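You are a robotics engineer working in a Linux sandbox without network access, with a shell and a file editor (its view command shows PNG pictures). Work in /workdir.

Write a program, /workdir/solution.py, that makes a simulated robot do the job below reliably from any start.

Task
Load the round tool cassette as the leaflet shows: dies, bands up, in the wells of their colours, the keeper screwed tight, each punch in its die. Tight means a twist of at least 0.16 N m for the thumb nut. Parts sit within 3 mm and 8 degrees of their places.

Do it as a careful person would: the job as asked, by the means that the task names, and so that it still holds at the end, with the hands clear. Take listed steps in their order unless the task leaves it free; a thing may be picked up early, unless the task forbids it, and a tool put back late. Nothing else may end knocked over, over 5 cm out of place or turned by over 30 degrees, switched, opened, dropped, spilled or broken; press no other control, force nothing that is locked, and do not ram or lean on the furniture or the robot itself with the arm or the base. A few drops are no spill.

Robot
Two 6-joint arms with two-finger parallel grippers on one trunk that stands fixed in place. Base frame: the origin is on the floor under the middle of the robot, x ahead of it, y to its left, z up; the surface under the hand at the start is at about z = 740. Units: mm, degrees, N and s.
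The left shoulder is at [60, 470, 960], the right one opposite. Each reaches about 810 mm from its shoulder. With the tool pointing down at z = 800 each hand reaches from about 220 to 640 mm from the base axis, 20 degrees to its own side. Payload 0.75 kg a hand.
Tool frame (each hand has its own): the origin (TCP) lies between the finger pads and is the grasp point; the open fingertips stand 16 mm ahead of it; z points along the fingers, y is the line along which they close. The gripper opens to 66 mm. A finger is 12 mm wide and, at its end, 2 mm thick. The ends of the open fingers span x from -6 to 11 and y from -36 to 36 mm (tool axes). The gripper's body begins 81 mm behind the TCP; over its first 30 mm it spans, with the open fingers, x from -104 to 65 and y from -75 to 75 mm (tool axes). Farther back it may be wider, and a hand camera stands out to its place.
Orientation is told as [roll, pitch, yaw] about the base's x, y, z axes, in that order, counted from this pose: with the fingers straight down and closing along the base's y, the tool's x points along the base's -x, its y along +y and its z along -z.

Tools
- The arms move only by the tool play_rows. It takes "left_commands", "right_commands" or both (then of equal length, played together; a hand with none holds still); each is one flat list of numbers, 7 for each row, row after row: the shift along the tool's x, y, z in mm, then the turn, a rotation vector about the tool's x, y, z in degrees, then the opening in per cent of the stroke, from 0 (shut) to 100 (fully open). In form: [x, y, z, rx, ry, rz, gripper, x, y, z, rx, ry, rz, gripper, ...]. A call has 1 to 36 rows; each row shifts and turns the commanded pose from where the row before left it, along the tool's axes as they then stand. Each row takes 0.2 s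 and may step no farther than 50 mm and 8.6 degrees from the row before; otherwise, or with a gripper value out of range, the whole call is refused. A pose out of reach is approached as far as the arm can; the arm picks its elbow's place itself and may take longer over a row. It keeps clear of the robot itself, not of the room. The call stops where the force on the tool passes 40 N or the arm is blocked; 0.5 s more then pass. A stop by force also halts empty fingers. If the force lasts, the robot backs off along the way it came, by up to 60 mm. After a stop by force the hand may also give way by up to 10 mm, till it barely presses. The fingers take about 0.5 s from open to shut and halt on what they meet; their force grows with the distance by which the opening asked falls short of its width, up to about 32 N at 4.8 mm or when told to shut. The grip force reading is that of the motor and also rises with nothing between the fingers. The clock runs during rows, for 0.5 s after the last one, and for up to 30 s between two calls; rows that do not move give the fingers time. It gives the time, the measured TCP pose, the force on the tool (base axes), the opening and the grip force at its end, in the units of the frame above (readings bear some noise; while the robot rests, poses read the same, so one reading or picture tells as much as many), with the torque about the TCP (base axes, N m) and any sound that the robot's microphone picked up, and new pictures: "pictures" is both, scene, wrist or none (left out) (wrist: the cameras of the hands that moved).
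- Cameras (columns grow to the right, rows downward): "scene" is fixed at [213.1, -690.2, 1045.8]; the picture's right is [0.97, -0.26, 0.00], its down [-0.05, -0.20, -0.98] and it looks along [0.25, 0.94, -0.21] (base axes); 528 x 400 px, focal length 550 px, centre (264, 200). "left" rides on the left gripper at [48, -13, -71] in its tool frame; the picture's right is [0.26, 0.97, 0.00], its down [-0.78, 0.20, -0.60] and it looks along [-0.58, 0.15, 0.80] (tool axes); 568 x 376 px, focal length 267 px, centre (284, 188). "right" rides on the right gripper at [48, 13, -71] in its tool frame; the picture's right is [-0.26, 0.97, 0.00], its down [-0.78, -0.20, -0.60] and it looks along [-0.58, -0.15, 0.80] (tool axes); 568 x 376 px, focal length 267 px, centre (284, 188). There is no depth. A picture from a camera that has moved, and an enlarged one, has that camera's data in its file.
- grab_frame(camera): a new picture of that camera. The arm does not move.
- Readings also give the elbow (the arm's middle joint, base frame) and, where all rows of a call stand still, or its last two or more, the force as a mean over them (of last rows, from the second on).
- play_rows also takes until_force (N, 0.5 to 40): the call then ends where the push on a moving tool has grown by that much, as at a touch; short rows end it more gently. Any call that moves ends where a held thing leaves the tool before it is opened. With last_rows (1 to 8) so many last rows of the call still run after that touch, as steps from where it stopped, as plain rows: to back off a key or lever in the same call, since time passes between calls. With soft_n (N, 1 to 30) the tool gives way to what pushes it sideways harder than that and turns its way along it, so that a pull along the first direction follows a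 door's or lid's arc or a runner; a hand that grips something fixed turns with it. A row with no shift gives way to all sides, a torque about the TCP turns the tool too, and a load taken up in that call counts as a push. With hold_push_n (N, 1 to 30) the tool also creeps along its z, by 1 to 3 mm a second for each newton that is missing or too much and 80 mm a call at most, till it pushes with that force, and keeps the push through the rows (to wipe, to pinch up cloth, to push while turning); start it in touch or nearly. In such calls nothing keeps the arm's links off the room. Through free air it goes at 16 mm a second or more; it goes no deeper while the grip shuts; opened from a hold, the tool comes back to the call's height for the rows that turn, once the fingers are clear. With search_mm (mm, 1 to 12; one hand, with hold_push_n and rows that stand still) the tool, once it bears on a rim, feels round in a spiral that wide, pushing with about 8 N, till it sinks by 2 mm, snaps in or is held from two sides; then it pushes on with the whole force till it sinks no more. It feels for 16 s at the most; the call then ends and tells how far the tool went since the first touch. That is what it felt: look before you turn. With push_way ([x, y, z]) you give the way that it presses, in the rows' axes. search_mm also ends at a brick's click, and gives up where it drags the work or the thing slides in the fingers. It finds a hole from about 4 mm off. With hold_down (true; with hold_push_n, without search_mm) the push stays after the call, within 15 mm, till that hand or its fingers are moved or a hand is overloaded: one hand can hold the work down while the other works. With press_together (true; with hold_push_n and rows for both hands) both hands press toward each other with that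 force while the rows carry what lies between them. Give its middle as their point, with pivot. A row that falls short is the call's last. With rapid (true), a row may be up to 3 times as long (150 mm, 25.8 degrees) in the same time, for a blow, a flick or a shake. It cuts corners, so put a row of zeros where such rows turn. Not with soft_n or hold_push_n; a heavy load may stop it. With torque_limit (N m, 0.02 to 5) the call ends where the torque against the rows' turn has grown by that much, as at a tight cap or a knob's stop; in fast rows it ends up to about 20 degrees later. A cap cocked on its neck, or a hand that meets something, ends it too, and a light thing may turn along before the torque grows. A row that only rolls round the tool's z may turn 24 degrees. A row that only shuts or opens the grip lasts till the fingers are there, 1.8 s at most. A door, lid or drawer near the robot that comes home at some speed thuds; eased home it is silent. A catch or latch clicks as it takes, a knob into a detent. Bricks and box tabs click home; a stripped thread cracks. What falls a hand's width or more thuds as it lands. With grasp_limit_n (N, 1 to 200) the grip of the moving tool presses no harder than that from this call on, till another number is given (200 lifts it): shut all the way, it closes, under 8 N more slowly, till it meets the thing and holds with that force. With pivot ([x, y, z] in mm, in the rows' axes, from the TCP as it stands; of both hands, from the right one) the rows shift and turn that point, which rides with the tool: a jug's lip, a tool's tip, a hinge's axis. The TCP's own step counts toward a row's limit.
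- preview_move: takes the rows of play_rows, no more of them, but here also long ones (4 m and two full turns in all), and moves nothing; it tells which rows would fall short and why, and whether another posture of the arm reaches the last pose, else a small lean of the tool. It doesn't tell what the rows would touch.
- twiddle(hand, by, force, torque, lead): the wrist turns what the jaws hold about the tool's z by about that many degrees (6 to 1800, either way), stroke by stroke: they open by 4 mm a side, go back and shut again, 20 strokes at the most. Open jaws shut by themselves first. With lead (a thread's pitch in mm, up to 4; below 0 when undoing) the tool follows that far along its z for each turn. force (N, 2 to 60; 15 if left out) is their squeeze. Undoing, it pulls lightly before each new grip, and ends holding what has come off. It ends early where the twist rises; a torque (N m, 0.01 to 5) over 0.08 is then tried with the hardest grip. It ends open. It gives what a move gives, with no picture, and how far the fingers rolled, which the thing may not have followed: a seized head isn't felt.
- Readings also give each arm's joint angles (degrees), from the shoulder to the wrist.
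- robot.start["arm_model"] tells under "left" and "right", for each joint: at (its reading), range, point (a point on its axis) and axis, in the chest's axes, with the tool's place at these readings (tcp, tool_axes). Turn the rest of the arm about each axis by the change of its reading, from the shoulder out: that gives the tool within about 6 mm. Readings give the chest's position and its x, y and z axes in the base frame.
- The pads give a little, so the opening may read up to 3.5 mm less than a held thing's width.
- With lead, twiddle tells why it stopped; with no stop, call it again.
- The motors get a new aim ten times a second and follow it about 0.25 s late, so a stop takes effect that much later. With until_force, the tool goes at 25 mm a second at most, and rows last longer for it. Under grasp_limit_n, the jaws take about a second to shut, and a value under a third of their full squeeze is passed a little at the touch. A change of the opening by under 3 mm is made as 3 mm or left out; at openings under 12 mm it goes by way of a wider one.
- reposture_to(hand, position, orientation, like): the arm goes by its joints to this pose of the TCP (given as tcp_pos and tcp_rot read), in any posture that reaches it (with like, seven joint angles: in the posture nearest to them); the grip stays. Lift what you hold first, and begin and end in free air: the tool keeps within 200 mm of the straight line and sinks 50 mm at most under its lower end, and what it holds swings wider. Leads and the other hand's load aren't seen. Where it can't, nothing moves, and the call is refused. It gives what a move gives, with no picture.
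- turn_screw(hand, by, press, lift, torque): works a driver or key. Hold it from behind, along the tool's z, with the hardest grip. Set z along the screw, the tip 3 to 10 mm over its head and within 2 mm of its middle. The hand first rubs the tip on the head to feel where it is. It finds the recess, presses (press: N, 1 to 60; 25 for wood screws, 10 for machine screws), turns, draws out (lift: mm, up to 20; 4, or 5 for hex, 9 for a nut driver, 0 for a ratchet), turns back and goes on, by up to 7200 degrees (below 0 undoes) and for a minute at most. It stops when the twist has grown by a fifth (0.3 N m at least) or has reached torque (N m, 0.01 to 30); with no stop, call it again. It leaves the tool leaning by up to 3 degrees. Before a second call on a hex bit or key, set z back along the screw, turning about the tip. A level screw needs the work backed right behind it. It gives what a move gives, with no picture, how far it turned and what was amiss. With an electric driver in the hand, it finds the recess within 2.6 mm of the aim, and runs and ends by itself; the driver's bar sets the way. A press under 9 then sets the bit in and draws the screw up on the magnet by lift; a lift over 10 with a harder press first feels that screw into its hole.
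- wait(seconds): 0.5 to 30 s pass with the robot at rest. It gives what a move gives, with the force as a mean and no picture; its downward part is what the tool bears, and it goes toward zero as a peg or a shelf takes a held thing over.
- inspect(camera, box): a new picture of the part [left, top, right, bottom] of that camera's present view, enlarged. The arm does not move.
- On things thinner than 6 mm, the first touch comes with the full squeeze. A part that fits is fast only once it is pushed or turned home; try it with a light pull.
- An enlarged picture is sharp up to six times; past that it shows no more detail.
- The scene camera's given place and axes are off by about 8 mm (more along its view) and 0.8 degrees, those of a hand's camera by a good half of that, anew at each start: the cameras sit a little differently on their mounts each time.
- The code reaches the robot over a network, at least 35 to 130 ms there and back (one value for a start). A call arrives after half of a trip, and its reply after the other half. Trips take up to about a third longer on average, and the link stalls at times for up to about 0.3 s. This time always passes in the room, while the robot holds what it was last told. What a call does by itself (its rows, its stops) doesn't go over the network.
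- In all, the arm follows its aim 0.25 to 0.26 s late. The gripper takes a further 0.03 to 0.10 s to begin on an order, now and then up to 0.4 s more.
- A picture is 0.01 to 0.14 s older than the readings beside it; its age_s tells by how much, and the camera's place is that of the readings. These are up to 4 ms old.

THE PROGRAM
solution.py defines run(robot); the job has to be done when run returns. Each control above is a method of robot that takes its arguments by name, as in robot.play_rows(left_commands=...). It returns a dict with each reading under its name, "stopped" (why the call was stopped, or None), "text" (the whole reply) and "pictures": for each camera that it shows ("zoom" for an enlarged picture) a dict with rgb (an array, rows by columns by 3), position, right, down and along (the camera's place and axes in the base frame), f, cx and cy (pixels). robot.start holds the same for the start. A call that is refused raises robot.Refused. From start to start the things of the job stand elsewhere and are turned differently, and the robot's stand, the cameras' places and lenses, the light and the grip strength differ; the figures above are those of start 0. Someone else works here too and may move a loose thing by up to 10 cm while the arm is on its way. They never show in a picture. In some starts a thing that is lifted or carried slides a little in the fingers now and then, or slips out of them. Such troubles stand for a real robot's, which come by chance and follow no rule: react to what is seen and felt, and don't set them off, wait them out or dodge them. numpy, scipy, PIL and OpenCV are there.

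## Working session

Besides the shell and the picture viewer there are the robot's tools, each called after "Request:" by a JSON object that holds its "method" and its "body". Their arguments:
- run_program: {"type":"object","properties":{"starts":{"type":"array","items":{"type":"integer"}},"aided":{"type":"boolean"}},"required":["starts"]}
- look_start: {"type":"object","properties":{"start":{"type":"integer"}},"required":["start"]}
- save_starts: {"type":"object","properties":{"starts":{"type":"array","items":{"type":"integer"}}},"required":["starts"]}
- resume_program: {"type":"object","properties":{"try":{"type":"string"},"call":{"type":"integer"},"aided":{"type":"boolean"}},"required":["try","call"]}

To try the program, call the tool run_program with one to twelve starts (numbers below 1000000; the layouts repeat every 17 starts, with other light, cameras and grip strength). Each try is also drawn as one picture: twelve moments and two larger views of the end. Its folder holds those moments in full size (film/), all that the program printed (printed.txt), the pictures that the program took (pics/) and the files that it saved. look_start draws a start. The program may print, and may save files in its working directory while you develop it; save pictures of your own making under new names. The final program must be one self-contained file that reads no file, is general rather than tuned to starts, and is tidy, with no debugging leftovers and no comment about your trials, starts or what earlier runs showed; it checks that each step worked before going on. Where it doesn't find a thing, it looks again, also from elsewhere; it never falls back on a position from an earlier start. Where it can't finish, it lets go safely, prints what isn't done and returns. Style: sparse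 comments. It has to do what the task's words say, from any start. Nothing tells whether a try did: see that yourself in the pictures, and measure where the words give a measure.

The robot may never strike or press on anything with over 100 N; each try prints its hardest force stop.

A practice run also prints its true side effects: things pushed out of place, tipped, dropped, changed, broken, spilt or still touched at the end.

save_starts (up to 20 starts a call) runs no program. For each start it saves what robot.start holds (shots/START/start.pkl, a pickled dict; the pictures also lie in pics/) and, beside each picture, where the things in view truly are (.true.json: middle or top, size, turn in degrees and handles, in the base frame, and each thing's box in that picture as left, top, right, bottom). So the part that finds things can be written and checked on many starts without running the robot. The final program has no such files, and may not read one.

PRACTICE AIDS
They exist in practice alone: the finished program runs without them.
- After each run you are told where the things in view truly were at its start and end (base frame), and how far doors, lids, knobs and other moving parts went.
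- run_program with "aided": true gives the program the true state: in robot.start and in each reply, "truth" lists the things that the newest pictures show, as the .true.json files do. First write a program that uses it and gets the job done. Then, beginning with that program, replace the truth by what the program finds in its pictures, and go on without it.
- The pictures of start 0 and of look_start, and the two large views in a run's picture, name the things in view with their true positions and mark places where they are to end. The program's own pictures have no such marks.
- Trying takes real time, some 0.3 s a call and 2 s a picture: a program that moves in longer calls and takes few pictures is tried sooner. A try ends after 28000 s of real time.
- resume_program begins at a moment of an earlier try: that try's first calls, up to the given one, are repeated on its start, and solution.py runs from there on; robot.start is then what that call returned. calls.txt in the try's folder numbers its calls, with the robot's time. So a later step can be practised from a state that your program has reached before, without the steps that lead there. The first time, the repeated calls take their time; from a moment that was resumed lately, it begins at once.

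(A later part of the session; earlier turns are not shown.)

```bash
cd /workdir && cat src/c_vision.py src/d_parts.py src/e_world.py
```

```text
# ---------------------------------------------------------------- pictures

TINTS = {'red': (1.0, -0.7, -0.3), 'yellow': (0.5, 0.5, -1.0), 'blue': (-0.8, -0.2, 1.0),
         'brass': (1.0, 0.0, -1.0), 'dark': (-0.33, -0.33, -0.33)}
MARGIN = 150


class View:
    """A picture, with `T`, the best guess of where its camera stood."""

    def __init__(self, picture, gains=(1, 1, 1)):
        self.rgb = np.asarray(picture['rgb'], np.float32) * np.float32(gains)
        self.f, self.c = picture['f'], np.array([picture['cx'], picture['cy']])
        axes = np.array([picture['right'], picture['down'], picture['along']], float).T
        self.T = pose(Rotation.from_matrix(axes).as_matrix(), picture['position'])
        self.size = np.array(self.rgb.shape[1::-1])
        self.smooth = cv2.GaussianBlur(self.rgb, (0, 0), 0.8)
        self.arm, self.blockers, self.maps = None, [], {}

    def pixel(self, Y):
        return self.f * Y[..., :2] / np.maximum(Y[..., 2:], 1e-3) + self.c

    def project(self, X):
        return self.pixel(apply(inv(self.T), X))

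    def ray(self, uv):
        uv = np.asarray(uv, float)
        return np.concatenate([(uv - self.c) / self.f, np.ones(uv.shape[:-1] + (1,))], -1) @ self.T[:3, :3].T

    def on_level(self, uv, z):
        d = self.ray(uv)
        return self.T[:3, 3] + d * ((z - self.T[2, 3]) / np.minimum(d[..., 2:], -1e-3))

    def inside(self, uv, margin=2):
        return np.all((uv > margin) & (uv < self.size - margin), axis=-1)

    def colours(self, uv):
        grid = (uv.reshape(-1, uv.shape[-2], 2) - 0.5).astype(np.float32)
        found = cv2.remap(self.smooth, grid, None, cv2.INTER_LINEAR, borderMode=cv2.BORDER_REPLICATE)
        return found.reshape(uv.shape[:-1] + (3,))

    def edge_map(self, scale, angle, tint):
        """Where the picture, shrunk by `scale`, has edges that face one of 16 ways; with a margin all round."""
        if scale not in self.maps:
            small = cv2.resize(self.rgb, None, fx=scale, fy=scale, interpolation=cv2.INTER_AREA)
            small = cv2.GaussianBlur(small, (0, 0), 0.9)
            level = small.mean(2, keepdims=True) + 40
            self.maps[scale] = [cv2.Sobel(small, cv2.CV_32F, i, 1 - i, scale=0.125) / level for i in (1, 0)]
        key = (scale, angle if any(tint) else angle % 8, tint)
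        if key not in self.maps:
            (gx, gy), c, s = self.maps[scale], math.cos(angle * np.pi / 8), math.sin(angle * np.pi / 8)
            across, lengthwise = c * gx + s * gy, c * gy - s * gx
            if any(tint):
                g = across @ np.float32(tint) - 0.8 * np.abs(lengthwise @ np.float32(tint))
            else:
                g = (np.abs(across) - 0.8 * np.abs(lengthwise)) @ np.full(3, 1 / 3, np.float32)
            g = np.maximum(g, 0) ** 2
            self.maps[key] = np.pad(cv2.dilate(g / (g + 0.03 ** 2), np.ones((2, 2))), MARGIN)
        return self.maps[key]

    def patches(self, colour, small, large):
        """Pixels in the middle of patches of this colour whose size (square mm, on the table) is in this range."""
        r, g, b = np.moveaxis(self.smooth, -1, 0)
        a, c, least = {'red': (r, g, 0.22), 'yellow': (np.minimum(r, 1.15 * g), b, 0.3), 'blue': (b, r, 0.2),
                       'brass': (np.minimum(r, 1.7 * g), b, 0.18), 'wood': (np.minimum(r, 1.7 * g), b, 0.1)}[colour]
        mask = cv2.morphologyEx(np.uint8((a - c) / (a + c + 25) > least), cv2.MORPH_CLOSE, np.ones((3, 3)))
        _, _, stats, middles = cv2.connectedComponentsWithStats(mask)
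        depth = apply(inv(self.T), self.on_level(middles[1:], TABLE + 20))[:, 2]
        size = stats[1:, cv2.CC_STAT_AREA] * (depth / self.f) ** 2
        return middles[1:][(small < size) & (size < large)] + 0.5

    def open_to(self, Y):
        """Which points (camera frame) lie in the picture with nothing known before them."""
        seen = (Y[:, 2] > 5) & self.inside(self.pixel(Y))
        for T, solid in self.blockers:
            back = inv(T)
            seen &= ~solid.hides(back[:3, 3], apply(back, Y))
        return seen


def white_balance(view):
    """Gains that give the mat in the middle of the table its plain bluish grey."""
    x, y = np.meshgrid(np.arange(300, 560, 6.0), np.arange(-60, 240, 6.0))
    uv = view.project(np.c_[x.ravel(), y.ravel(), np.full(x.size, TABLE)])
    u, v = uv[view.inside(uv)].astype(int).T
    pixels = view.smooth[v, u]
    pixels = pixels[pixels.mean(1) > 50]
    if len(pixels) < 30:
        return np.ones(3)
    return np.array([0.93, 0.99, 1.08]) / np.median(pixels / pixels.mean(1, keepdims=True), axis=0)


class Hull:
    """A convex solid."""

    def __init__(self, corners):
        self.planes = np.unique(ConvexHull(corners).equations.round(3), axis=0)

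    def hides(self, eye, X):
        start = self.planes[:, :3] @ eye + self.planes[:, 3]
        rate = (X - eye) @ self.planes[:, :3].T
        t = -start / np.where(np.abs(rate) < 1e-9, 1e-9, rate)
        enter = np.where(rate < 0, t, 0).max(1)
        leave = np.where(rate >= 0, t, 1).min(1)
        return np.maximum(enter, 0) < np.minimum(leave, 1)


class Shape:
    """A part: upright cylinders that hide things, and the edges that show in pictures.

    An edge is (points, tangents, tint); its tint, if any, lies to the left of its tangent."""

    def __init__(self):
        self.solids, self.edges, self.flanks = [], [], []

    def solid(self, r, low, high, at=(0, 0), bores=()):
        self.solids.append((at[0], at[1], r, low, high, bores))

    def circle(self, r, z, tint=None, way=1, at=(0, 0), weight=1.0):
        a = np.linspace(0, 2 * np.pi, int(np.clip(3.5 * r, 24, 90)), endpoint=False)
        X = np.c_[at[0] + r * np.cos(a), at[1] + r * np.sin(a), 0 * a + z]
        self.edges.append((X, way * np.c_[-np.sin(a), np.cos(a), 0 * a], tint, weight))

    def line(self, a, b, tint=None, weight=1.0):
        a, b = np.asarray(a, float), np.asarray(b, float)
        s = np.linspace(0.12, 0.88, int(np.clip(norm(b - a) / 1.5, 4, 20)))[:, None]
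        self.edges.append((a + s * (b - a), np.tile(unit(b - a), (len(s), 1)), tint, weight))

    def hexagon(self, flats, z, turn=0.0, weight=1.0):
        corner = lambda k: heading(turn + 60 * k) * flats / math.sqrt(3) + z * EZ
        for k in range(6):
            self.line(corner(k), corner(k + 1), weight=weight)

    def flank(self, r, low, high, tint=None, weight=1.0):
        self.flanks.append((np.zeros(3), r, low, high, tint, weight))

    def add(self, other, T):
        """Take in another shape that stands upright at T."""
        x, y, z = T[:3, 3]
        self.edges += [(apply(T, X), along @ T[:3, :3].T, *rest) for X, along, *rest in other.edges]
        self.flanks += [(apply(T, at), *rest) for at, *rest in other.flanks]
        self.solids += [(x + a, y + b, r, low + z, high + z, bores) for a, b, r, low, high, bores in other.solids]

    def hides(self, eye, X, grow=0.0):
        d = X - eye
        a = np.maximum((d[:, :2] ** 2).sum(1), 1e-9)
        dz = np.where(np.abs(d[:, 2]) < 1e-9, 1e-9, d[:, 2])
        hidden = np.zeros(len(X), bool)
        for x, y, r, low, high, bores in self.solids:
            o = eye[:2] - (x, y)
            b = d[:, :2] @ o
            root = np.sqrt(np.maximum(b * b - a * (o @ o - (r + grow) ** 2), 0))
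            t1, t2 = (low - grow - eye[2]) / dz, (high + grow - eye[2]) / dz
            enter = np.maximum(np.maximum((-b - root) / a, np.minimum(t1, t2)), 0)
            leave = np.minimum(np.minimum((-b + root) / a, np.maximum(t1, t2)), 1)
            through = enter < leave
            for at, width in bores:
                through &= np.maximum(*(np.linalg.norm(o + t[:, None] * d[:, :2] - at, axis=1) for t in (enter, leave))) > width
            hidden |= through
        return hidden

    def outline(self, eye):
        """The edges seen from `eye`: points, tangents, tints, weights, edge numbers."""
        edges = list(self.edges)
        for foot, r, low, high, tint, weight in self.flanks:
            far = norm((eye - foot)[:2])
            if far > r + 1:
                z = np.linspace(low + 0.5, high - 0.5, int(np.clip((high - low) / 1.5, 3, 20)))
                for side in (1, -1):
                    at = foot + r * heading(bearing(eye - foot) + side * math.degrees(math.acos(r / far)))
                    edges.append((at + z[:, None] * EZ, np.tile(side * EZ, (len(z), 1)), tint, weight))
        each = [len(e[0]) for e in edges]
        X, along = np.vstack([e[0] for e in edges]), np.vstack([e[1] for e in edges])
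        tint = np.repeat([TINTS.get(e[2], (0, 0, 0)) for e in edges], each, axis=0)
        weight, number = np.repeat([e[3] for e in edges], each), np.repeat(np.arange(len(edges)), each)
        seen = ~self.hides(eye, X, -0.12)
        return X[seen], along[seen], tint[seen], weight[seen], number[seen]


class Edges:
    """The edges found in a view near those of a shape at pose C (camera frame)."""

    def __init__(self, view, shape, C, reach):
        X, along, tint, weight, number = shape.outline(inv(C)[:3, 3])
        Y = apply(C, X)
        seen = view.open_to(Y)
        self.share = min(1.0, seen.sum() / min(0.35 * len(seen) + 1, 70))
        self.view, self.X, self.weight, self.number = view, X[seen], weight[seen], number[seen]
        if not seen.any():
            return
        Y, tint = Y[seen], tint[seen]
        self.tinted = np.abs(tint).sum(1) > 0
        self.uv = view.pixel(Y)
        tangent = unit(view.pixel(Y + 0.05 * along[seen] @ C[:3, :3].T) - self.uv)
        self.normal = np.c_[tangent[:, 1], -tangent[:, 0]]
        n = int(math.ceil(reach)) + 2
        steps = np.arange(-n, n + 1.0)
        line = self.uv[:, None] + steps[None, :, None] * self.normal[:, None]
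        strip = sum(view.colours(line + k * tangent[:, None]) for k in (-1.5, 0, 1.5)) / 3
        slope = (strip[:, 2:] - strip[:, :-2]) / 2
        level = strip[:, 1:-1].mean(2) + 40
        plain = np.linalg.norm(slope, axis=2) / math.sqrt(3)
        power = np.where(self.tinted[:, None], (slope * tint[:, None]).sum(2), plain)
        left, mid, right = power[:, :-2], power[:, 1:-1], power[:, 2:]
        peak = (mid >= left) & (mid > right) & (mid > 0) & view.inside(line[:, 2:-2])
        self.offset = steps[2:-2] + np.where(peak, 0.5 * (left - right) / np.minimum(left - 2 * mid + right, -1e-6), 0)
        strength = (mid / level[:, 1:-1]) ** 2
        self.strength = np.where(peak, strength / (strength + 0.035 ** 2), 0)

    def match(self, C, spread):
        """For each point: how far its edge lies off, how sure that is, and its place."""
        Y = apply(C, self.X)
        moved = ((self.view.pixel(Y) - self.uv) * self.normal).sum(1)
        off = self.offset - moved[:, None]
        w = self.strength ** 2 * np.exp(-0.5 * (off / spread) ** 2)
        total = w.sum(1)
        return (w * off).sum(1) / (total + 1e-9), total / (total + 0.15), Y

    def found(self, C, spread):
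        if not len(self.X):
            return 0.0
        return float(np.average(self.match(C, spread)[1], weights=self.weight))

    def jacobian(self, C, Y):
        n, f = self.normal, self.view.f
        g = f / Y[:, 2:] * np.c_[n, -(n * Y[:, :2]).sum(1) / Y[:, 2]] @ C[:3, :3]
        return np.c_[g, np.radians(np.cross(self.X, g))]


def slide(view, shape, C, reach):
    """Search the picture within `reach` mm for the shape: its best pose there, and how well it matches."""
    X, along, tint, weight, _ = shape.outline(inv(C)[:3, 3])
    Y = apply(C, X)
    depth = max(Y[:, 2].mean(), 20.0)
    scale = min(1.0, 2 ** (round(2 * math.log2(1.1 * depth / view.f)) / 2))
    uv = view.pixel(Y)
    tangent = view.pixel(Y + 0.05 * along @ C[:3, :3].T) - uv
    angle = np.round(np.arctan2(-tangent[:, 0], tangent[:, 1]) * 8 / np.pi).astype(int) % 16
    n = min(math.ceil(reach * view.f * scale / depth), MARGIN // 2)
    corner = np.floor(uv * scale).astype(int) + MARGIN - n
    usable = (Y[:, 2] > 5) & view.inside(uv, (2 - n) / scale)
    score = np.zeros((2 * n + 1, 2 * n + 1), np.float32)
    for (u, v), a, t, w in zip(*(column[usable].tolist() for column in (corner, angle, tint, weight))):
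        score += w * view.edge_map(scale, a, tuple(t))[v:v + 2 * n + 1, u:u + 2 * n + 1]
    score = cv2.GaussianBlur(score / weight.sum(), (0, 0), 0.7)
    v, u = np.unravel_index(score.argmax(), score.shape) if score.any() else (n, n)
    middle = Y.mean(0)
    moved = np.r_[(view.pixel(middle) + (np.array([u, v]) - n) / scale - view.c) / view.f, 1]
    return shifted(C, unit(moved) * norm(middle) - middle), float(score.max())


def refine(view, shape, C, prior, cov, blur=1.5):
    """Fit the shape's edges, starting at C, which may be `blur` mm off.

    Gives the pose, the information that the edges hold about it, and the share of them found."""
    stiff = np.linalg.inv(cov + 1e-6 * np.eye(6))
    mm = view.f / max(C[2, 3], 20.0)
    fine = max(0.7, 0.13 * mm)
    for spread in np.geomspace(max(blur * mm, 1.5), fine, 5):
        edges = Edges(view, shape, C, 2.5 * spread)
        if len(edges.X) < 12:
            return C, np.zeros((6, 6)), 0.0
        for _ in range(3):
            off, sure, Y = edges.match(C, spread)
            J = edges.jacobian(C, Y)
            w = sure * edges.weight * min(1.0, 120 / len(off)) / spread ** 2
            info = (J.T * w) @ J
            C = C @ twist(np.linalg.solve(info + stiff, J.T @ (w * off) - stiff @ untwist(inv(prior) @ C)))
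    return C, info, edges.found(C, fine) * edges.share


def noise_of(info, C):
    """The covariance of a fit; its distance is no better than the sizes it is judged by."""
    far = np.r_[0.004 * inv(C)[:3, 3], 0, 0, 0]
    floor = np.diag(np.square([0.15, 0.15, 0.2, 0.15, 0.15, 0.25]))
    return np.linalg.inv(info + np.diag([1e-4] * 3 + [1e-5] * 3)) + floor + np.outer(far, far)


def surprise(prior, cov, C, info):
    miss = untwist(inv(C) @ prior)
    return math.sqrt(miss @ np.linalg.solve(cov + noise_of(info, C), miss))


def locate(view, shape, prior, cov, reach, freedom):
    """The best of several fits: from the prior, from the best match within reach, and at other distances."""
    first = slide(view, shape, prior, reach)[0]
    ray = unit(first[:3, 3]) * min(math.sqrt(np.trace(freedom[:3, :3])), 5.0)
    starts = [(prior, 0.8), (first, 1.5), (first, 0.6)] + [(shifted(first, k * ray), 0.8) for k in (-1, 1) if norm(ray) > 2]
    fits = [refine(view, shape, C, C, freedom, blur) for C, blur in starts]
    return max(fits, key=lambda fit: fit[2] - 0.003 * min(surprise(prior, cov, *fit[:2]), 7) ** 2)


def spin(view, shape, C, period):
    """Turn the shape about its axis to where its edges match best."""
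    spread = max(1.0, 0.4 * view.f / C[2, 3])
    turned = [C @ pose(rot(EZ * a)) for a in np.arange(0, period, 4.0)]
    return max(turned, key=lambda T: Edges(view, shape, T, 2.5 * spread).found(T, spread))


# ---------------------------------------------------------------- the parts

WELLS = {'red': 90.0, 'yellow': 210.0, 'blue': 330.0}
WELL_RING, BASE_TOP, POST_TOP, STUD_TOP = 33.0, 18.0, 46.0, 58.0
TIP_LENGTH = 16.0
TIP_WIDTH = {'red': 14.0, 'yellow': 13.0, 'blue': 7.0}


def base_shape():
    s = Shape()
    s.solid(59.9, 0, BASE_TOP - 0.8)
    s.solid(7.5, BASE_TOP, POST_TOP - 0.8)
    s.solid(3.7, POST_TOP, STUD_TOP - 0.8)
    for colour, angle in WELLS.items():
        at = WELL_RING * heading(angle)
        s.circle(22.4, BASE_TOP, colour, 1, at)
        s.circle(18.43, BASE_TOP, colour, -1, at)
    s.circle(59.2, BASE_TOP, weight=0.5)
    s.circle(3.0, STUD_TOP, weight=0.5)
    return s


def die_shape(colour):
    s = Shape()
    s.solid(17.0, 1.0, 25.0)
    s.circle(17.05, 15.0, colour, 1)
    s.circle(17.05, 23.1, colour, -1)
    s.circle(16.0, 26.0)
    s.circle(17.0, 25.0, weight=0.5)
    s.circle(17.0, 1.0, weight=0.5)
    s.circle(16.0, 0.0)
    if colour == 'yellow':
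        s.hexagon(15.4, 26.0)
    else:
        s.circle(TIP_WIDTH[colour] / 2 + 1.22, 26.0)
    s.flank(17.05, 15.0, 23.0, colour)
    s.flank(17.0, 1.0, 15.0, weight=0.5)
    return s


def punch_shape(colour):
    s = Shape()
    r = TIP_WIDTH[colour] / 2
    s.solid(9.0, TIP_LENGTH + 0.4, 61.0)
    s.solid(r, 0.3, TIP_LENGTH + 0.4)
    s.circle(9.05, 46.0, colour, 1)
    s.circle(9.05, 58.1, colour, -1)
    s.circle(8.0, 62.0)
    s.circle(9.0, 61.0, weight=0.5)
    s.circle(9.0, TIP_LENGTH + 0.4)
    s.flank(9.05, 46.0, 58.0, colour)
    s.flank(9.0, TIP_LENGTH, 46.0)
    if colour != 'yellow':
        s.circle(r, 0.3)
        s.flank(r, 0.5, TIP_LENGTH)
    return s


def hexagon_tip_shape():
    s = Shape()
    s.solids = punch_shape('yellow').solids
    s.hexagon(TIP_WIDTH['yellow'], 0.0)
    for angle in range(0, 360, 60):
        corner = heading(angle) * TIP_WIDTH['yellow'] / math.sqrt(3)
        s.line(corner, corner + TIP_LENGTH * EZ)
    return s


def keeper_shape(holes=True):
    s = Shape()
    s.solid(49.0, 0.5, 4.3, bores=[(WELL_RING * heading(angle)[:2], 10.0) for angle in WELLS.values()])
    s.solid(13.0, 4.3, 16.3)
    s.circle(48.4, 5.0, weight=0.5)
    s.circle(49.0, 4.3)
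    s.circle(49.0, 0.5, weight=0.5)
    s.circle(12.3, 17.0)
    s.circle(13.0, 5.0, weight=0.5)
    s.flank(13.0, 5.0, 16.0)
    if holes:
        s.hexagon(15.8, 17.0)
        for angle in WELLS.values():
            s.circle(11.1, 5.0, at=WELL_RING * heading(angle))
    return s


def nut_shape():
    s = Shape()
    s.solid(14.4, 6.5, 15.0)
    s.solid(8.0, 0.3, 6.5)
    s.circle(14.45, 15.0, weight=0.5)
    s.circle(14.45, 6.5, 'brass')
    s.circle(13.42, 16.0)
    s.circle(5.0, 16.0)
    s.circle(4.0, 15.0)
    s.circle(8.0, 0.3)
    s.flank(14.5, 6.5, 15.0, 'brass')
    return s


def stand_shape():
    s = Shape()
    for x in range(-48, 49, 24):
        s.solid(25.0, 0.0, 23.0, (x, 0))
    top = [(73, -28, 24), (73, 28, 24), (-73, 28, 24), (-73, -28, 24)]
    for a, b in zip(top, top[1:] + top[:1]):
        s.line(a, b, 'brass')
    for x, r in ((-45, 7.7), (0, 8.2), (45, 4.2)):
        s.circle(r, 24.0, 'dark', at=(x, 0), weight=0.5)
    return s


def finger_corners(gap, grow=0.0):
    """Corners of both fingers in the tool frame, level by level from the tip."""
    levels = [(15.2, -1.3, 8.5, 0.0, 1.8), (-7.0, -8.5, 13.0, 1.8, 11.8), (-24.0, -15.0, 19.0, 3.5, 21.0),
              (-47.0, -27.0, 28.0, 5.5, 29.0), (-62.0, -22.0, 22.0, 6.0, 29.0)]
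    return [np.array([[(x, side * (gap / 2 + y), z + grow) for x in (back - grow, front + grow)
                       for y in (inner - grow, outer + grow)] for z, back, front, inner, outer in levels])
            for side in (1, -1)]


def finger_hulls(gap):
    return [Hull(corners.reshape(-1, 3)) for corners in finger_corners(gap, 0.8)]


def fingers_shape(gap):
    s = Shape()
    rim = np.array([(12.8, 11.58, -7.0), (8.45, 1.62, 15.04), (8.45, 0.03, 15.04),
                    (-1.25, -0.13, 14.68), (-14.05, 3.44, -21.0)]) + gap / 2 * EY
    for points in (rim, (rim * (1, -1, 1))[::-1]):
            s.line(a, b, 'dark')
    return s


# ---------------------------------------------------------------- the table

TABLE, LEAFLET = 740.0, 570.0
PAD = np.array([3.0, 0.0, 10.0])


def pitch_of(T):
    return round(math.degrees(math.acos(np.clip(T[2, 2], -1, 1))) / 90) * 90


class Part:
    """A thing on the table or in a hand. Its frame stands on its foot, with z along its axis."""

    # radius, height, height and width of the grip, height of its foot in the cassette, of its mouth
    SIZES = {'base': (60.0, 58.0, 52.0, 8.0, 0.0, 0.0), 'die': (17.0, 26.0, 22.0, 34.0, 6.0, 18.0),
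             'keeper': (49.0, 17.0, 14.5, 26.0, 32.0, 46.0), 'nut': (15.0, 16.0, 11.0, 30.0, 49.0, 58.0),
             'punch': (9.0, 62.0, 48.0, 18.0, 16.0, 32.0), 'stand': (78.0, 24.0, 0.0, 0.0, 0.0, 0.0)}

    def __init__(self, belief, kind, shape, colour=None):
        self.belief, self.kind, self.shape, self.colour = belief, kind, shape, colour
        self.name = f'{colour} {kind}' if colour else kind
        self.radius, self.height, self.hold, self.width, self.seat_z, self.mouth_z = self.SIZES[kind]
        self.period = {'base': 360.0, 'keeper': 120.0, 'stand': 360.0}.get(kind, 60.0 if colour == 'yellow' else 0.0)
        self.pad = PAD - (2 * EX if kind == 'nut' else 0)
        self.relay_cost = 6.0 if kind == 'punch' else 2.5
        self.state, self.last = 'lost', None
        self.pitch, self.turn, self.askew = 0, 0.0, None

    def grip_height(self, pitch):
        return self.hold if pitch == 0 or self.kind == 'punch' else self.height / 2

    def rest(self, pitch):
        """How the part lies on the table: upright (0), on its side (90) or on its head (180)."""
        lift = {0: 0.0, 90: self.radius, 180: self.height}[abs(pitch)]
        return pose(rot(EY * pitch), lift * EZ)

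    def model(self, place):
        return pose(rot(EZ * place[3]), place[:3]) @ self.rest(self.pitch)

    @property
    def T(self):
        return self.model(self.belief[self.name])

    @property
    def middle(self):
        return apply(self.T, self.height / 2 * EZ)

    def put(self, at, yaw, pitch, sigma, turn_sigma=60.0):
        self.pitch, self.state = pitch, 'loose'
        self.belief.reset(self.name, [at[0], at[1], TABLE, yaw], [sigma, sigma, 1.0, turn_sigma])

    def lose(self, near):
        self.state, self.last = 'lost', near

    def blocks(self, T=None):
        """Rounded boxes that cover it: x, y, yaw, half length, half width, radius, top."""
        T = self.T if T is None else T
        if self.kind == 'stand':
            return [(T[0, 3], T[1, 3], bearing(T[:3, 0]), 73.0, 28.0, 2.0, T[2, 3] + self.height)]
        if abs(T[2, 2]) < 0.5:
            x, y, z = apply(T, self.height / 2 * EZ)
            return [(x, y, bearing(T[:3, 2]), self.height / 2, self.radius, 0.0, z + self.radius)]
        ends = [(r, apply(T, [(x, y, low - 0.8), (x, y, high + 0.8)])) for x, y, r, low, high, _ in self.shape.solids]
        return [(*end[0, :2], 0.0, 0.0, 0.0, r, end[:, 2].max()) for r, end in ends]

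    def skin(self):
        return np.array([r * heading(a) + z * EZ for _, _, r, low, high, _ in self.shape.solids
                         for z in (low, high) for a in np.arange(0, 360, 360 // int(4 + r / 2))])


def hand_skin(gap):
    """Points all over the underside of the hand, in the tool frame."""
    points = []
    for corners in finger_corners(gap):
        corners = np.concatenate([corners, (corners[:, :2] + corners[:, 2:]) / 2], axis=1)
        for low, high, n in zip(corners, corners[1:], (4, 2, 2, 1)):
            points += [low + (high - low) * k / n for k in range(n)]
    for back, front, side, z in ((-25, 22, 77, -78), (35, 62, 27, -69), (35, 65, 27, -92), (-106, -40, 27, -93),
                                 (-108, -106, 27, -148)):
        x, y = np.meshgrid(np.linspace(back, front, 2 + (front - back) // 25), np.linspace(-side, side, side // 7 + 1))
        points.append(np.c_[x.ravel(), y.ravel(), np.full(x.size, z)])
    return np.vstack(points)


def clearance(poses, points, blocks, wall):
    """For each pose and point, the distance to the table, the blocks and the leaning leaflet."""
    X = (points @ np.swapaxes(poses[..., :3, :3], -1, -2) + poses[..., None, :3, 3]).astype(np.float32)
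    x, y, z = X[..., 0], X[..., 1], X[..., 2]
    gap = np.minimum(z - TABLE, 0.9 * (wall + 0.45 * (z - TABLE) - x))
    low, high = X.reshape(-1, 3).min(0) - 30, X.reshape(-1, 3).max(0) + 30
    for bx, by, yaw, length, width, radius, top in blocks:
        span = length + width + radius
        if top < low[2] or bx + span < low[0] or bx - span > high[0] or by + span < low[1] or by - span > high[1]:
            continue
        c, s = np.float32(heading(yaw)[:2])
        dx, dy = x - np.float32(bx), y - np.float32(by)
        along, across = np.abs(c * dx + s * dy) - np.float32(length), np.abs(c * dy - s * dx) - np.float32(width)
        aside = np.hypot(np.maximum(along, 0), np.maximum(across, 0)) - np.float32(radius + 2.5)
        gap = np.minimum(gap, np.maximum(aside, z - np.float32(top)))
    return gap


def above(T, height):
    """A pose higher up, and so far back that a leaning hand still sees where it is going."""
    z = T[..., :3, 2]
    lean = np.arcsin(np.clip(-T[..., 2, 0], -1, 1))
    T = np.array(T)
    T[..., :3, 3] += height * (EZ - unit(z * (1, 1, 0)) * np.tan(np.maximum(lean - 0.25, 0))[..., None])
    return T
```

```bash
cd /workdir && cat src/f_bench.py src/g_find.py
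```

```text
# ---------------------------------------------------------------- seeing and moving

class Bench:
    """The two arms, the parts, and the ways to look at them and to move among them."""

    def __init__(self, robot):
        self.robot, self.belief = robot, Belief()
        self.arms = [Arm(robot, side, self.belief) for side in ('left', 'right')]
        part = lambda *args: Part(self.belief, *args)
        self.base, self.stand = part('base', base_shape()), part('stand', stand_shape())
        self.keeper, self.nut = part('keeper', keeper_shape()), part('nut', nut_shape())
        self.dies = {c: part('die', die_shape(c), c) for c in WELLS}
        self.punches = {c: part('punch', punch_shape(c), c) for c in ('yellow', 'red', 'blue')}
        self.loading = [*self.dies.values(), self.keeper, self.nut, *self.punches.values()]
        self.parts = [self.base, self.stand, *self.loading]
        self.wall = LEAFLET

    def seat(self, part, turn=None):
        """The part's place in the frame of the base."""
        at = WELL_RING * heading(WELLS[part.colour]) if part.colour else np.zeros(3)
        return pose(rot(EZ * (part.turn if turn is None else turn)), at + part.seat_z * EZ)

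    def on_base(self, part):
        return self.seat(part) if part.askew is None else self.seat(part) @ part.askew

    def where(self, part):
        return self.base.T @ self.on_base(part) if part.state == 'seated' else part.T

    def shape_of(self, part):
        """The base is seen together with what sits in it."""
        if part is not self.base:
            return part.shape
        shape = base_shape()
        for p in self.loading:
            if p.state == 'seated':
                shape.add(keeper_shape(holes=False) if p is self.keeper else p.shape, self.on_base(p))
        return shape

    def blocks(self, *without):
        return [block for part in self.parts if part.state in ('loose', 'seated') and part not in without
                for block in part.blocks(self.where(part))]

    def sight(self, view, part):
        """Tell the view which known things may hide this part."""
        arm = view.arm
        others = [p for p in self.parts if p is not part
                  and (p.state == 'loose' or (p.state == 'seated' and part is not self.base))]
        view.blockers = [(inv(arm.eye()), finger) for finger in finger_hulls(arm.gap)]
        view.blockers += [(inv(view.T) @ self.where(p), p.shape) for p in others]
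        if arm.load and arm.load is not part:
            view.blockers.append((inv(arm.eye()) @ arm.grasp, arm.load.shape))
        return view

    def find_camera(self, arm, view):
        """Where the camera sits on the hand, from how it sees the fingers."""
        model = lambda errors: inv(arm.eye(errors))
        prior, cov = self.belief.predict([arm.side], model)
        reach = 3 * math.sqrt(cov[0, 0] + cov[1, 1]) + 1
        C, info, score = locate(view, fingers_shape(arm.gap), prior, cov, reach, 4 * cov + 0.03 * np.eye(6))
        if score > 0.4:
            self.belief.update([arm.side], model, C, noise_of(info, C))
        log('camera', arm.side, round(score, 2), self.belief[arm.side][6:12])

    def in_camera(self, arm, part):
        model = lambda errors, place: inv(arm.tool(errors=errors) @ arm.eye(errors)) @ part.model(place)
        return [arm.side, part.name], model

    def match(self, view, part, reach):
        """Fit the part near where it is expected: its pose, the information and the score of the fit."""
        names, model = self.in_camera(view.arm, part)
        prior, cov = self.belief.predict(names, model)
        shape, freedom = self.shape_of(part), 4 * cov + np.diag(np.square([5, 5, 3, 0.7, 0.7, 4]))
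        C, info, score = locate(self.sight(view, part), shape, prior, cov, reach, freedom)
        if part.period and not part.pitch and part.kind != 'punch' and cov[5, 5] > 25 ** 2:
            C = spin(view, shape, C, part.period)
            C, info, score = refine(view, shape, C, C, freedom, 0.8)
            self.belief.x[self.belief.slots[part.name][3]] += untwist(inv(prior) @ C)[5]
        return C, info, score

    def accept(self, view, part, C, info, score):
        """Tell the filter about a good fit. A part that has moved must not upset what is known of the arm."""
        names, model = self.in_camera(view.arm, part)
        prior, cov = self.belief.predict(names, model)
        miss, odd = untwist(inv(C) @ prior), surprise(prior, cov, C, info)
        log('fit', part.name, part.pitch, round(score, 2), 'miss', miss, 'surprise', round(odd, 1))
        dump(view, self.shape_of(part), C)
        if score < 0.42:
            return False
        if odd > 4.5:
            self.belief.loosen(part.name, [norm(miss[:3]), norm(miss[:3]), 0, norm(miss[3:])])
            odd = surprise(*self.belief.predict(names, model), C, info)
        if odd > 9:
            return False
        self.belief.update(names, model, C, noise_of(info, C) * max(1, odd / 3.5) ** 2)
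        return True

    def observe(self, arm, part, slack=5.0):
        """Look closely at the part where it should be. Gives the view if it is there."""
        cov = self.belief.predict(*self.in_camera(arm, part))[1]
        reach = min(3 * math.sqrt(np.linalg.eigvalsh(cov[:3, :3])[-1]) + slack, 45.0)
        view = arm.look(part.middle, math.hypot(part.radius, part.height / 2) + reach)
        return arm.own(view) if self.accept(view, part, *self.match(view, part, reach)) else None

    def fit_tilted(self, view, part, prior, about, cov, tilts):
        """Fit a part that may have tipped about the pose `about` (its own frame)."""
        best = locate(view, part.shape, prior, cov, 6.0, cov)
        if best[2] < 0.55:
            starts = [slide(view, part.shape, prior @ about @ pose(rot(tilt)) @ inv(about), 14)[0] for tilt in tilts]
            other = max((refine(view, part.shape, T, T, 9 * cov, 2.0) for T in starts), key=lambda fit: fit[2])
            best = other if other[2] > best[2] + 0.04 else best
        dump(view, part.shape, best[0])
        return best[0], best[2]

    def weigh_up(self, arm):
        """Measure how the held part sits in the fingers. False if it can't be made out."""
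        part = arm.load
        middle, size = apply(arm.tool() @ arm.grasp, part.height / 2 * EZ), math.hypot(part.radius, part.height / 2)
        view = self.sight(arm.look(middle, size + 9), part)
        about = pose(arm.grasp[:3, :3].T, apply(inv(arm.grasp), part.pad))
        ways = np.array([untwist(about @ twist(0.01 * way) @ inv(about)) / 0.01 for way in np.diag([3, 0.6, 3, 1, 6, 1])])
        cov = ways.T @ ways + np.diag([0, 0, 0, 0, 0, 4.0])
        C, score = self.fit_tilted(view, part, inv(arm.eye()) @ arm.grasp, about, cov, [EY * a for a in range(-32, 33, 8)])
        log('held', part.name, round(score, 2), untwist(inv(inv(arm.eye()) @ arm.grasp) @ C), 'gap', arm.gap)
        if score > 0.42:
            arm.grasp = arm.eye() @ C
        return score > 0.42

    def find_flats(self, arm):
        """Measure how the hexagon tip of the held punch is turned."""
        view = self.sight(arm.look(apply(arm.tool() @ arm.grasp, 8 * EZ), 17), arm.load)
        shape, prior = hexagon_tip_shape(), inv(arm.eye()) @ arm.grasp
        C = spin(view, shape, prior, 60)
        C, _, score = refine(view, shape, C, C, np.diag(np.square([0.4, 0.4, 0.6, 0.05, 0.05, 6])), 0.8)
        log('flats', round(score, 2), untwist(inv(prior) @ C))
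        dump(view, shape, C)
        if score > 0.3:
            arm.grasp = arm.grasp @ pose(rot(EZ * wrap(untwist(inv(prior) @ C)[5], 60)))

    def use(self, arm):
        for other in self.arms:
            if other is not arm:
                self.park(other)

    def park(self, arm):
        home = pose(hand_axes(-25 * arm.sign, 0), (270, 440 * arm.sign, 1090))
        if norm((arm.tool() - home)[:3, 3]) > 50:
            self.travel(arm, home)

    def travel(self, arm, goal):
        """Rise clear, swing over by the joints and come down to the goal."""
        skin = np.vstack([hand_skin(arm.gap), apply(arm.grasp, arm.load.skin())]) if arm.load else hand_skin(arm.gap)
        blocks, now, best = self.blocks(), arm.tool(), None
        least = 72 - min((skin @ T[2, :3]).min() for T in (now, goal))
        for level in [0] * (norm((goal - now)[:2, 3]) < 60) + [least + more for more in (0, 25, 60, 110, 170)]:
            ends = []
            for T in (now, goal):
                rise = max(TABLE + level - T[2, 3], 0)
                inward = unit((arm.chain.shoulder - T[:3, 3]) * (1, 1, 0))
                tops = [shifted(T, rise * EZ + k * rise * inward) for k in (0, 0.15, 0.4, 0.8)]
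                ends.append(next((top for top in tops if arm.joints(top)[2] > min(22, arm.joints(T)[2] - 0.1)), tops[-1]))
            path = arm.sweep(np.array([arm.q] + [arm.joints(T) for T in (*ends, goal)]))
            poses = np.array([now] + [arm.tool(q) for q in path])
            gaps = clearance(poses, skin, blocks, self.wall).min(1)
            wanted = [gap - 3 + 0.2 * np.linalg.norm(poses[:, :3, 3] - T[:3, 3], axis=1)
                      for gap, T in ((gaps[0], now), (gaps[-1], goal))]
            room = (gaps - np.minimum(np.minimum(*wanted), 22)).min()
            if best is None or room > best[0]:
                best = room, path
            if room >= 0:
                break
        log('travel', arm.side, goal[:3, 3], 'level', round(level), 'room', round(best[0], 1), 'rows', len(best[1]))
        arm.follow(best[1], rest=2)


# ---------------------------------------------------------------- finding the parts

class Finder:
    """Looks over the table for the parts whose places are not known."""

    # a part's coloured patch: its height, how far off its middle may lie, its least and greatest size
    PATCHES = {'die': (19, 22, 8, 900), 'punch': (52, 14, 8, 600), 'nut': (13, 12, 60, 1400), 'stand': (18, 45, 1500, 2e4)}

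    def __init__(self, bench):
        self.bench = bench

    def lost(self):
        return [part for part in self.bench.parts if part.state == 'lost']

    def ways(self, part):
        """The ways in which the part may lie: (yaw, pitch)."""
        if part.kind in ('base', 'stand', 'keeper'):
            return [(yaw, 0) for yaw in range(0, int(part.period), 10)]
        return [(0, 0), (0, 180)] + [(yaw, 90) for yaw in range(0, 360, 12)]

    def cues(self, view, part):
        """Pixels at which the part may show, the point of the part that they would be, and how nearly."""
        if part.kind == 'keeper' or (part.kind == 'base' and self.bench.keeper.state == 'seated'):
            x, y = np.meshgrid(np.arange(200, 700, 50.0), np.arange(-400, 480, 50.0))
            points = np.c_[x.ravel(), y.ravel(), np.full(x.size, TABLE)]
            if part.kind == 'base':
                points = points[np.linalg.norm((points - part.last)[:, :2], axis=1) < 140]
            uv = view.project(points)
            return [(pixel, np.zeros(3), 30) for pixel in uv[view.inside(uv, -10)]]
        if part.kind == 'base':
            return [(pixel, WELL_RING * heading(angle) + BASE_TOP * EZ, 24)
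                    for colour, angle in WELLS.items() for pixel in view.patches(colour, 60, 2500)]
        height, reach, *sizes = self.PATCHES[part.kind]
        pixels = view.patches(part.colour or {'nut': 'brass', 'stand': 'wood'}[part.kind], *sizes)
        clear = self.bench.sight(view, part).open_to(apply(inv(view.T), view.on_level(pixels, TABLE + 12)))
        return [(pixel, height * EZ, reach) for pixel in pixels[clear]]

    def free(self, view, part, at):
        """Whether the part could stand at this place, and near enough to be made out."""
        blocks = [block[:6] + (2 * TABLE,) for p in self.bench.parts if p.state == 'loose' and p is not part
                  for block in p.blocks()]
        return (170 < at[0] < 720 and -450 < at[1] < 520 and norm((at - view.T[:3, 3])[:2]) < 340
                and clearance(np.eye(4), at[None] * (1, 1, 0) + TABLE * EZ, blocks, 1e4)[0] > -1)

    def guesses(self, view, part, cue, shape, ways):
        """How well the part matches at the cue in each way: (score, place, yaw, pitch), the best first."""
        (pixel, point, reach), found = cue, []
        for yaw, pitch in ways:
            T = pose(rot(EZ * yaw), TABLE * EZ) @ part.rest(pitch)
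            level = apply(T, point)
            T = shifted(T, view.on_level(pixel, level[2]) - level)
            if self.free(view, part, apply(T, point * EZ)):
                C, score = slide(view, shape, inv(view.T) @ T, reach)
                middle = apply(T, point)
                at = T[:3, 3] + view.on_level(view.pixel(apply(C, point)), middle[2]) - middle
                found.append((score, at, yaw, pitch))
        return sorted(found, key=lambda guess: -guess[0])

    def confirm(self, arm, part, point, reach, at):
        """Take a close picture of a likely place and fit the part in each way that it may lie."""
        bench = self.bench
        view = arm.look(at, part.radius + part.height * (0.9 if part.kind == 'punch' else 0.4) + 10 + norm(point[:2]))
        guesses = self.guesses(view, part, (view.project(at), point, reach), bench.shape_of(part), self.ways(part))
        tried = [g for pitch in (0, 90, 180) for g in [g for g in guesses if g[3] == pitch][:2] if g[0] > 0.6 * guesses[0][0]]
        fits = []
        for _, place, yaw, pitch in tried:
            part.put(place, yaw, pitch, 20.0, 10.0 if pitch == 90 or not part.colour else 60.0)
            fit = bench.match(view, part, 5.0)
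            fits.append((fit[2] - 0.1 * (pitch != 0), fit, bench.belief[part.name], pitch))
        if fits:
            score, fit, place, pitch = max(fits, key=lambda fit: fit[0])
            log('confirm', part.name, [(round(float(f[1][2]), 2), f[3]) for f in fits], place)
            part.put(place, place[3], pitch, 20.0, 15.0)
            if score > 0.5 and bench.accept(view, part, *fit):
                return
            dump(view, bench.shape_of(part), fit[0])
        part.state = 'lost'

    def scan(self, view):
        bench, arm = self.bench, view.arm
        for part in self.lost():
            view = arm.own(view)
            shape, ways = bench.shape_of(part), self.ways(part)
            if part is bench.keeper:
                shape, ways = keeper_shape(holes=False), ways[:1]
            ranked = [(*best[0], cue) for cue in self.cues(view, part)
                      for best in [self.guesses(view, part, cue, shape, ways)] if best]
            likely = []
            for score, place, yaw, pitch, (_, point, reach) in sorted(ranked, key=lambda guess: -guess[0]):
                at = place + rot(EZ * yaw) @ part.rest(pitch)[:3, :3] @ point
                if score > 0.36 and all(norm(place - other[0]) > 20 for other in likely):
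                    likely.append((place, point, reach, view.project(at), at[2]))
            for _, point, reach, pixel, level in likely[:3]:
                if part.state == 'lost':
                    self.confirm(arm, part, point, reach, view.on_level(pixel, level))

    def viewpoints(self):
        left, right = self.bench.arms
        for part in self.lost():
            if part.last is not None:
                arm = min(self.bench.arms, key=lambda a: norm(a.chain.shoulder - part.last) + 80 * (a.gap < 60))
                for back, aside, lean in ((50, 0, 5), (130, 0, 5), (0, 60, 15), (0, -60, 15)):
                    yield arm, part.last[0] - back, part.last[1] + aside, lean
        for shift in (0, 110, -110):
            rows = [(250 + abs(shift) / 3, 0), (380 - abs(shift) / 3, 5), (470, 15 + abs(shift) / 10)]
            yield from [(left, x, 220 + shift, lean) for x, lean in rows]
            yield from [(right, x, -130 - shift, lean) for x, lean in rows[::-1]]

    def survey(self):
        """Look from one place after another, first where lost parts were last, till all is found."""
        for arm, x, y, lean in self.viewpoints():
            if not self.lost():
                return
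            poses = [pose(hand_axes(0, lean + more), (np.clip(x, 230, 500), y, TABLE + 210)) for more in (0, 10, 20, 30)]
            T = next((T for T in poses if arm.reaches(T)), None)
            if T is not None:
                self.bench.use(arm)
                arm.opening = arm.opening if arm.load else arm.STROKE
                self.bench.travel(arm, T)
                self.scan(arm.look())
```

```bash
cd /workdir && cat src/g_plan.py src/rec.py
```

```text
# ---------------------------------------------------------------- choosing grips

LEANS, YAWS = np.arange(-50, 61, 5), np.arange(-180, 180, 10)
UPRIGHT_REACH = 578.0
HAND_AXES = np.array([[hand_axes(yaw, lean) for yaw in YAWS] for lean in LEANS])


class Planner:
    """Finds the hand and grip that bring a part to its seat, by way of the table if need be."""

    def __init__(self, bench):
        self.bench = bench

    def strain(self, arm, poses, gap, blocks, rise):
        """How awkward it is to come down to each pose; infinite where it can't be done."""
        flat = poses.reshape(-1, 4, 4)
        cost = np.full(len(flat), np.inf)
        ok = arm.reaches(flat) & arm.reaches(above(flat, rise))
        if ok.any():
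            T, skin = flat[ok], hand_skin(gap)
            lever = np.linalg.norm((skin - PAD)[:, ::2], axis=1) + 5
            way = np.array([T, shifted(T, 18 * EZ), above(T, 25), above(T, rise)])
            room = (clearance(way, skin, blocks, self.bench.wall) / lever).min(axis=(0, 2))
            q, lean = arm.joints(T), np.degrees(np.arcsin(np.clip(-T[:, 2, 0], -1, 1)))
            terms = [lean / 28, np.minimum(lean, 0) / 25, np.maximum(48 - q[:, 2], 0) / 14, q[:, 3] / 55,
                     np.maximum(32 - q[:, 4], 0) / 10, q[:, 5] / 130, np.maximum(0.2 - room, 0) / 0.09]
            cost[ok] = np.where(room > 0.05, np.square(terms).sum(0), np.inf)
        return cost.reshape(poses.shape[:-2])

    def grips(self, part, T):
        """Tool poses for every lean and yaw on the part at T, and which of them hold it squarely."""
        pitch, axes, square = pitch_of(T), HAND_AXES, np.ones(len(YAWS), bool)
        if pitch == 90:
            axes, square = rot(EZ * bearing(T[:3, 2])) @ HAND_AXES, YAWS % 180 == 0
        poses = np.zeros(axes.shape[:2] + (4, 4))
        poses[..., :3, :3], poses[..., 3, 3] = axes, 1
        poses[..., :3, 3] = apply(T, part.grip_height(pitch) * EZ) - axes @ part.pad
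        # the lean that the hand would have if the part stood upright
        slant = wrap(LEANS[:, None] + pitch * np.where(YAWS == 0, 1, -1))
        return poses, np.tile(square, (len(LEANS), 1)), slant.astype(int)

    def table(self, arm, part, T, blocks, spare):
        poses, usable, slant = self.grips(part, T)
        cost = np.full(usable.shape, np.inf)
        cost[usable] = self.strain(arm, poses[usable], part.width + spare, blocks, 60)
        return cost, poses, slant

    def seating(self, arm, part, yaw):
        """The strain of seating the part, for each lean and yaw of a grip on it while it stands at `yaw`."""
        bench = self.bench
        key = arm.side
            T = bench.base.T @ bench.seat(part, 0.0)
            self.known[key] = 1.5 * self.table(arm, part, T, bench.blocks(part), 9)[0]
        cost = self.known[key]
        if part is bench.nut:
            cost = np.where(LEANS[:, None] == 0, cost, np.inf)
        if not part.period:
            return np.tile(cost.min(1, keepdims=True), len(YAWS))
        cost = np.maximum(cost, np.maximum(np.roll(cost, 1, 1), np.roll(cost, -1, 1)) - 1)
        cost = np.min([np.roll(cost, k, 1) for k in range(0, 36, int(part.period) // 10)], axis=0)
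        if part.kind == 'punch':
            return np.tile(cost.max(1, keepdims=True), len(YAWS))
        if yaw is None:
            return np.tile(cost.min(1, keepdims=True), len(YAWS))
        return np.roll(cost, -round((bearing(bench.base.T[:3, 0]) - yaw) / 10), 1)

    def spots(self, part):
        """Free places on the table that suit both hands, the best first."""
        x, y = np.meshgrid(np.arange(270, 481, 15.0), np.arange(-150, 301, 15.0))
        points = np.c_[x.ravel(), y.ravel(), np.full(x.size, TABLE + 200)]
        blocks = [block[:6] + (2 * TABLE,) for block in self.bench.blocks(part)]
        free = clearance(np.eye(4), points, blocks, 1e4) - part.radius
        far = [np.linalg.norm(points[:, :2] - arm.chain.shoulder[:2], axis=1) for arm in self.bench.arms]
        spots = []
        for weight in (1.0, 0.15, 0.0):
            cost = (np.maximum(far[0] - 530, 0) + weight * np.maximum(far[1] - 530, 0)) / 40 + np.maximum(85 - free, 0) / 15
            cost += np.linalg.norm(points[:, :2] - (340, 30), axis=1) / 400
            for spot in spots:
                cost[np.linalg.norm(points[:, :2] - spot, axis=1) < 50] = np.inf
            spots.append(points[np.where(free > 22, cost, np.inf).argmin(), :2])
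        return spots

    def places(self, part):
        """All poses in which the part could be set down, the upright ones first."""
        spots = self.spots(part)
        ways = [(spot, 0, 0) for spot in spots] + [(spot, 90, yaw) for spot in spots for yaw in range(0, 360, 30)]
        return [pose(rot(EZ * yaw), (*spot, TABLE)) @ part.rest(pitch) for spot, pitch, yaw in ways]

    def rests(self, part):
        """Ways to set the part down: its pose, and the tables of both hands for it."""
        if 'rests' not in self.known:
            blocks, rests = self.bench.blocks(part), []
            for n, spot in enumerate(self.spots(part)):
                ways = [(0, 0)]
                if part.pitch and n == 0:
                    ways += [(90, yaw) for yaw in range(0, 360, 30)]
                for pitch, yaw in ways:
                    T = pose(rot(EZ * yaw), (*spot, TABLE)) @ part.rest(pitch)
                    rests.append((T, [self.table(arm, part, T, blocks, 16) for arm in self.bench.arms]))
            self.known['rests'] = rests
        return self.known['rests']

    def onward(self, arm, part, slant, yaw, hops):
        """For grips of these slants: the least strain still to come, and the rest (if any) that gives it."""
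        seat = self.seating(arm, part, yaw)
        row = (slant - LEANS[0]) // 5
        inside = (row >= 0) & (row < len(LEANS))
        best = np.where(inside, seat[np.where(inside, row, 0), np.arange(len(YAWS))], np.inf)
        choice = np.full(best.shape, -1)
        if hops:
            for n, (T, tables) in enumerate(self.rests(part)):
                if (n, hops) not in self.known:
                    self.known[n, hops] = min((cost + self.onward(other, part, slants, None, hops - 1)[0]).min()
                                              for other, (cost, _, slants) in zip(self.bench.arms, tables))
                cost, _, slants = tables[self.bench.arms.index(arm)]
                down = {s: cost[slants == s].min() for s in np.unique(slants[np.isfinite(cost)])}
                total = np.vectorize(lambda s: down.get(s, np.inf))(slant) + self.known[n, hops] + part.relay_cost
                best, choice = np.minimum(best, total), np.where(total < best, n, choice)
        return best, choice

    def pick(self, part):
        """The hand, its pose and opening for taking the part, and where to rest it (None: straight to its seat)."""
        self.known, options, place = {}, [], self.bench.where(part)
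        yaw = None if part.pitch else bearing(place[:3, 0])
        for arm in self.bench.arms:
            for spare, penalty in ((22, 0.0), (11, 1.0)):
                cost, poses, slant = self.table(arm, part, place, self.bench.blocks(), spare)
                rest, choice = self.onward(arm, part, slant, yaw, 2)
                total = cost + rest + penalty
                best = np.unravel_index(total.argmin(), total.shape)
                options.append((total[best], arm, poses[best], part.width + spare, choice[best]))
        total, arm, T, opening, choice = min(options, key=lambda option: option[0])
        if not np.isfinite(total):
            raise Blocked(f'no hand can bring the {part.name} to its place')
        log('plan', part.name, arm.side, 'cost', round(total, 1), 'lean', round(math.degrees(math.asin(-T[2, 0]))), 'yaw', round(bearing(np.cross(T[:3, 1], EZ))), 'open', opening, 'rest', None if choice < 0 else self.rests(part)[choice][0][:3, 3])
        return arm, T, opening, None if choice < 0 else self.rests(part)[choice][0]

    def hold(self, part, leans):
        """The hand and its pose for a grip on a part that stays where it sits; None if there is none."""
        options = []
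        for arm in self.bench.arms:
            cost, poses, _ = self.table(arm, part, self.bench.where(part), self.bench.blocks(), 12)
            cost[~np.isin(LEANS, leans)] = np.inf
            options.append((cost.min(), arm, poses[np.unravel_index(cost.argmin(), cost.shape)]))
        cost, arm, T = min(options, key=lambda option: option[0])
        return (arm, T) if np.isfinite(cost) else None

    def berth(self):
        """How to shift the base so that a hand can stand upright over it; None if it may stay."""
        bench = self.bench
        at = bench.base.T[:3, 3]
        far = lambda p: min(norm((p - arm.chain.shoulder)[:2]) for arm in bench.arms)
        if far(at) < UPRIGHT_REACH:
            return None
        blocks = [b[:6] + (2 * TABLE,) for b in bench.blocks(bench.base, *bench.dies.values(), bench.keeper)]
        gaps = lambda d: clearance(np.eye(4), at + 99 * EZ + np.linspace(0, 1, 9)[:, None] * d, blocks, 1e4) - bench.base.radius
        shifts = [length * heading(a) for length in range(20, 131, 5) for a in range(0, 360, 10)]
        shifts = [d for d in shifts if far(at + d) < UPRIGHT_REACH - 8 and gaps(d).min() > min(gaps(d)[0] - 0.5, 6)]
        if not shifts:
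            raise Blocked('there is no room to bring the base nearer')
        return min(shifts, key=lambda d: norm(d) + 0.8 * far(at + d))

    def put(self, arm, places):
        """Of these poses for the held part, the number of the one that strains least; None if none will do."""
        cost = self.strain(arm, np.array(places) @ inv(arm.grasp), arm.load.width + 9, self.bench.blocks(), 45)
        return int(cost.argmin()) if np.isfinite(cost.min()) else None


import pickle, time
np.set_printoptions(precision=2, suppress=True, linewidth=200)
LOG = open('log.txt', 'w'); DUMPS = [0]; REC = [None]
def log(*a):
    print(f'[{REC[0].n if REC[0] else 0} {REC[0].clock if REC[0] else 0:.0f}s]', *a, file=LOG, flush=True)
def dump(view, shape, C):
    im = np.clip(view.rgb, 0, 255).astype(np.uint8)[..., ::-1].copy()
    X = shape.outline(inv(C)[:3, 3])[0]; Y = apply(C, X)
    for u, o in zip(view.pixel(Y), view.open_to(Y)):
        if np.abs(u).max() < 3000: cv2.circle(im, (int((u[0] - .5) * 16), int((u[1] - .5) * 16)), 16, (0, 255, 0) if o else (255, 0, 255), -1, cv2.LINE_AA, 4)
    DUMPS[0] += 1; cv2.imwrite(f'fit_{REC[0].n:03d}_{DUMPS[0]:03d}.jpg', im)
class Recorder:
    def __init__(s, robot):
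        s._r = robot; s.start = robot.start; s.Refused = robot.Refused; s.f = open('log.pkl', 'wb'); s.n = 0; REC[0] = s; s.truth = {}; s.clock = 0
        s.put('start', {}, robot.start)
    def put(s, name, kw, r):
        r = dict(r); s.clock = r.get('clock', s.clock)
        for t in r.get('truth') or (): s.truth[t['name']] = t
        if r.get('pictures'):
            r['pictures'] = {k: dict(v, rgb=cv2.imencode('.png', np.ascontiguousarray(v['rgb']))[1]) for k, v in r['pictures'].items()}
        pickle.dump((name, kw, r), s.f); s.f.flush()
    def __getattr__(s, name):
        def call(**kw):
            r = getattr(s._r, name)(**kw); s.n += 1; s.put(name, kw, r); return r
        return call
def truth_name(p, T):
    for n in T:
        if (p.kind in n.split()[-1:] or (p.kind == 'keeper' and 'keeper' in n)) and (not p.colour or p.colour in n): return n
def from_truth(b, robot):
    for p in b.parts:
        n = truth_name(p, robot.truth)
        if n and robot.truth[n]['tilt'] < 10: p.put(robot.truth[n]['centre'], robot.truth[n]['yaw'], 0, 3.0, 3.0)


def save_state(b):
    d = dict(belief=b.belief.__dict__, start={k: v for k, v in b.robot.start.items() if k != 'truth'}, truth=b.robot.truth, n=b.robot.n,
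             arms=[{k: (v.name if k == 'load' and v else v) for k, v in a.__dict__.items() if k not in ('robot', 'belief', 'chain', 'reply')} for a in b.arms],
             tight=b.tight, wall=b.wall, parts=[{k: v for k, v in p.__dict__.items() if k not in ('belief', 'shape')} for p in b.parts])
    pickle.dump(d, open(f'state_{b.robot.n:03d}.pkl', 'wb')); log('state saved')
def load_state(robot, path):
    d = pickle.load(open(path, 'rb')); now = robot.start; robot.start = d['start']; robot.n = d['n']; robot.truth = d['truth']
    b = Job(robot); b.tight, b.wall = d.get('tight', False), d.get('wall', 570); b.belief.__dict__.update(d['belief'])
    for p, s in zip(b.parts, d['parts']): p.__dict__.update({k: s[k] for k in ('pitch', 'turn', 'state', 'last', 'askew')})
    for a, s in zip(b.arms, d['arms']):
        a.__dict__.update(s); a.load = next((p for p in b.parts if p.name == s['load']), None)
    return b
def tell(b, *parts):
    for p in parts:
        t = b.robot.truth.get(truth_name(p, b.robot.truth)); T = b.where(p) if p.state != 'lost' else np.eye(4)
        log('TRUTH', p.name, *([t['centre'], t['yaw'], t['tilt']] if t else []), '| believed', p.state, p.pitch, apply(T, p.height / 2 * EZ), round(bearing(T[:3, 2 if p.pitch == 90 else 0])))
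def text(r):
    return ' | '.join(l for l in r['text'].split('\n') if not any(k in l for k in ('chest', 'elbow', 'joint angles', 'joints allow')))
```

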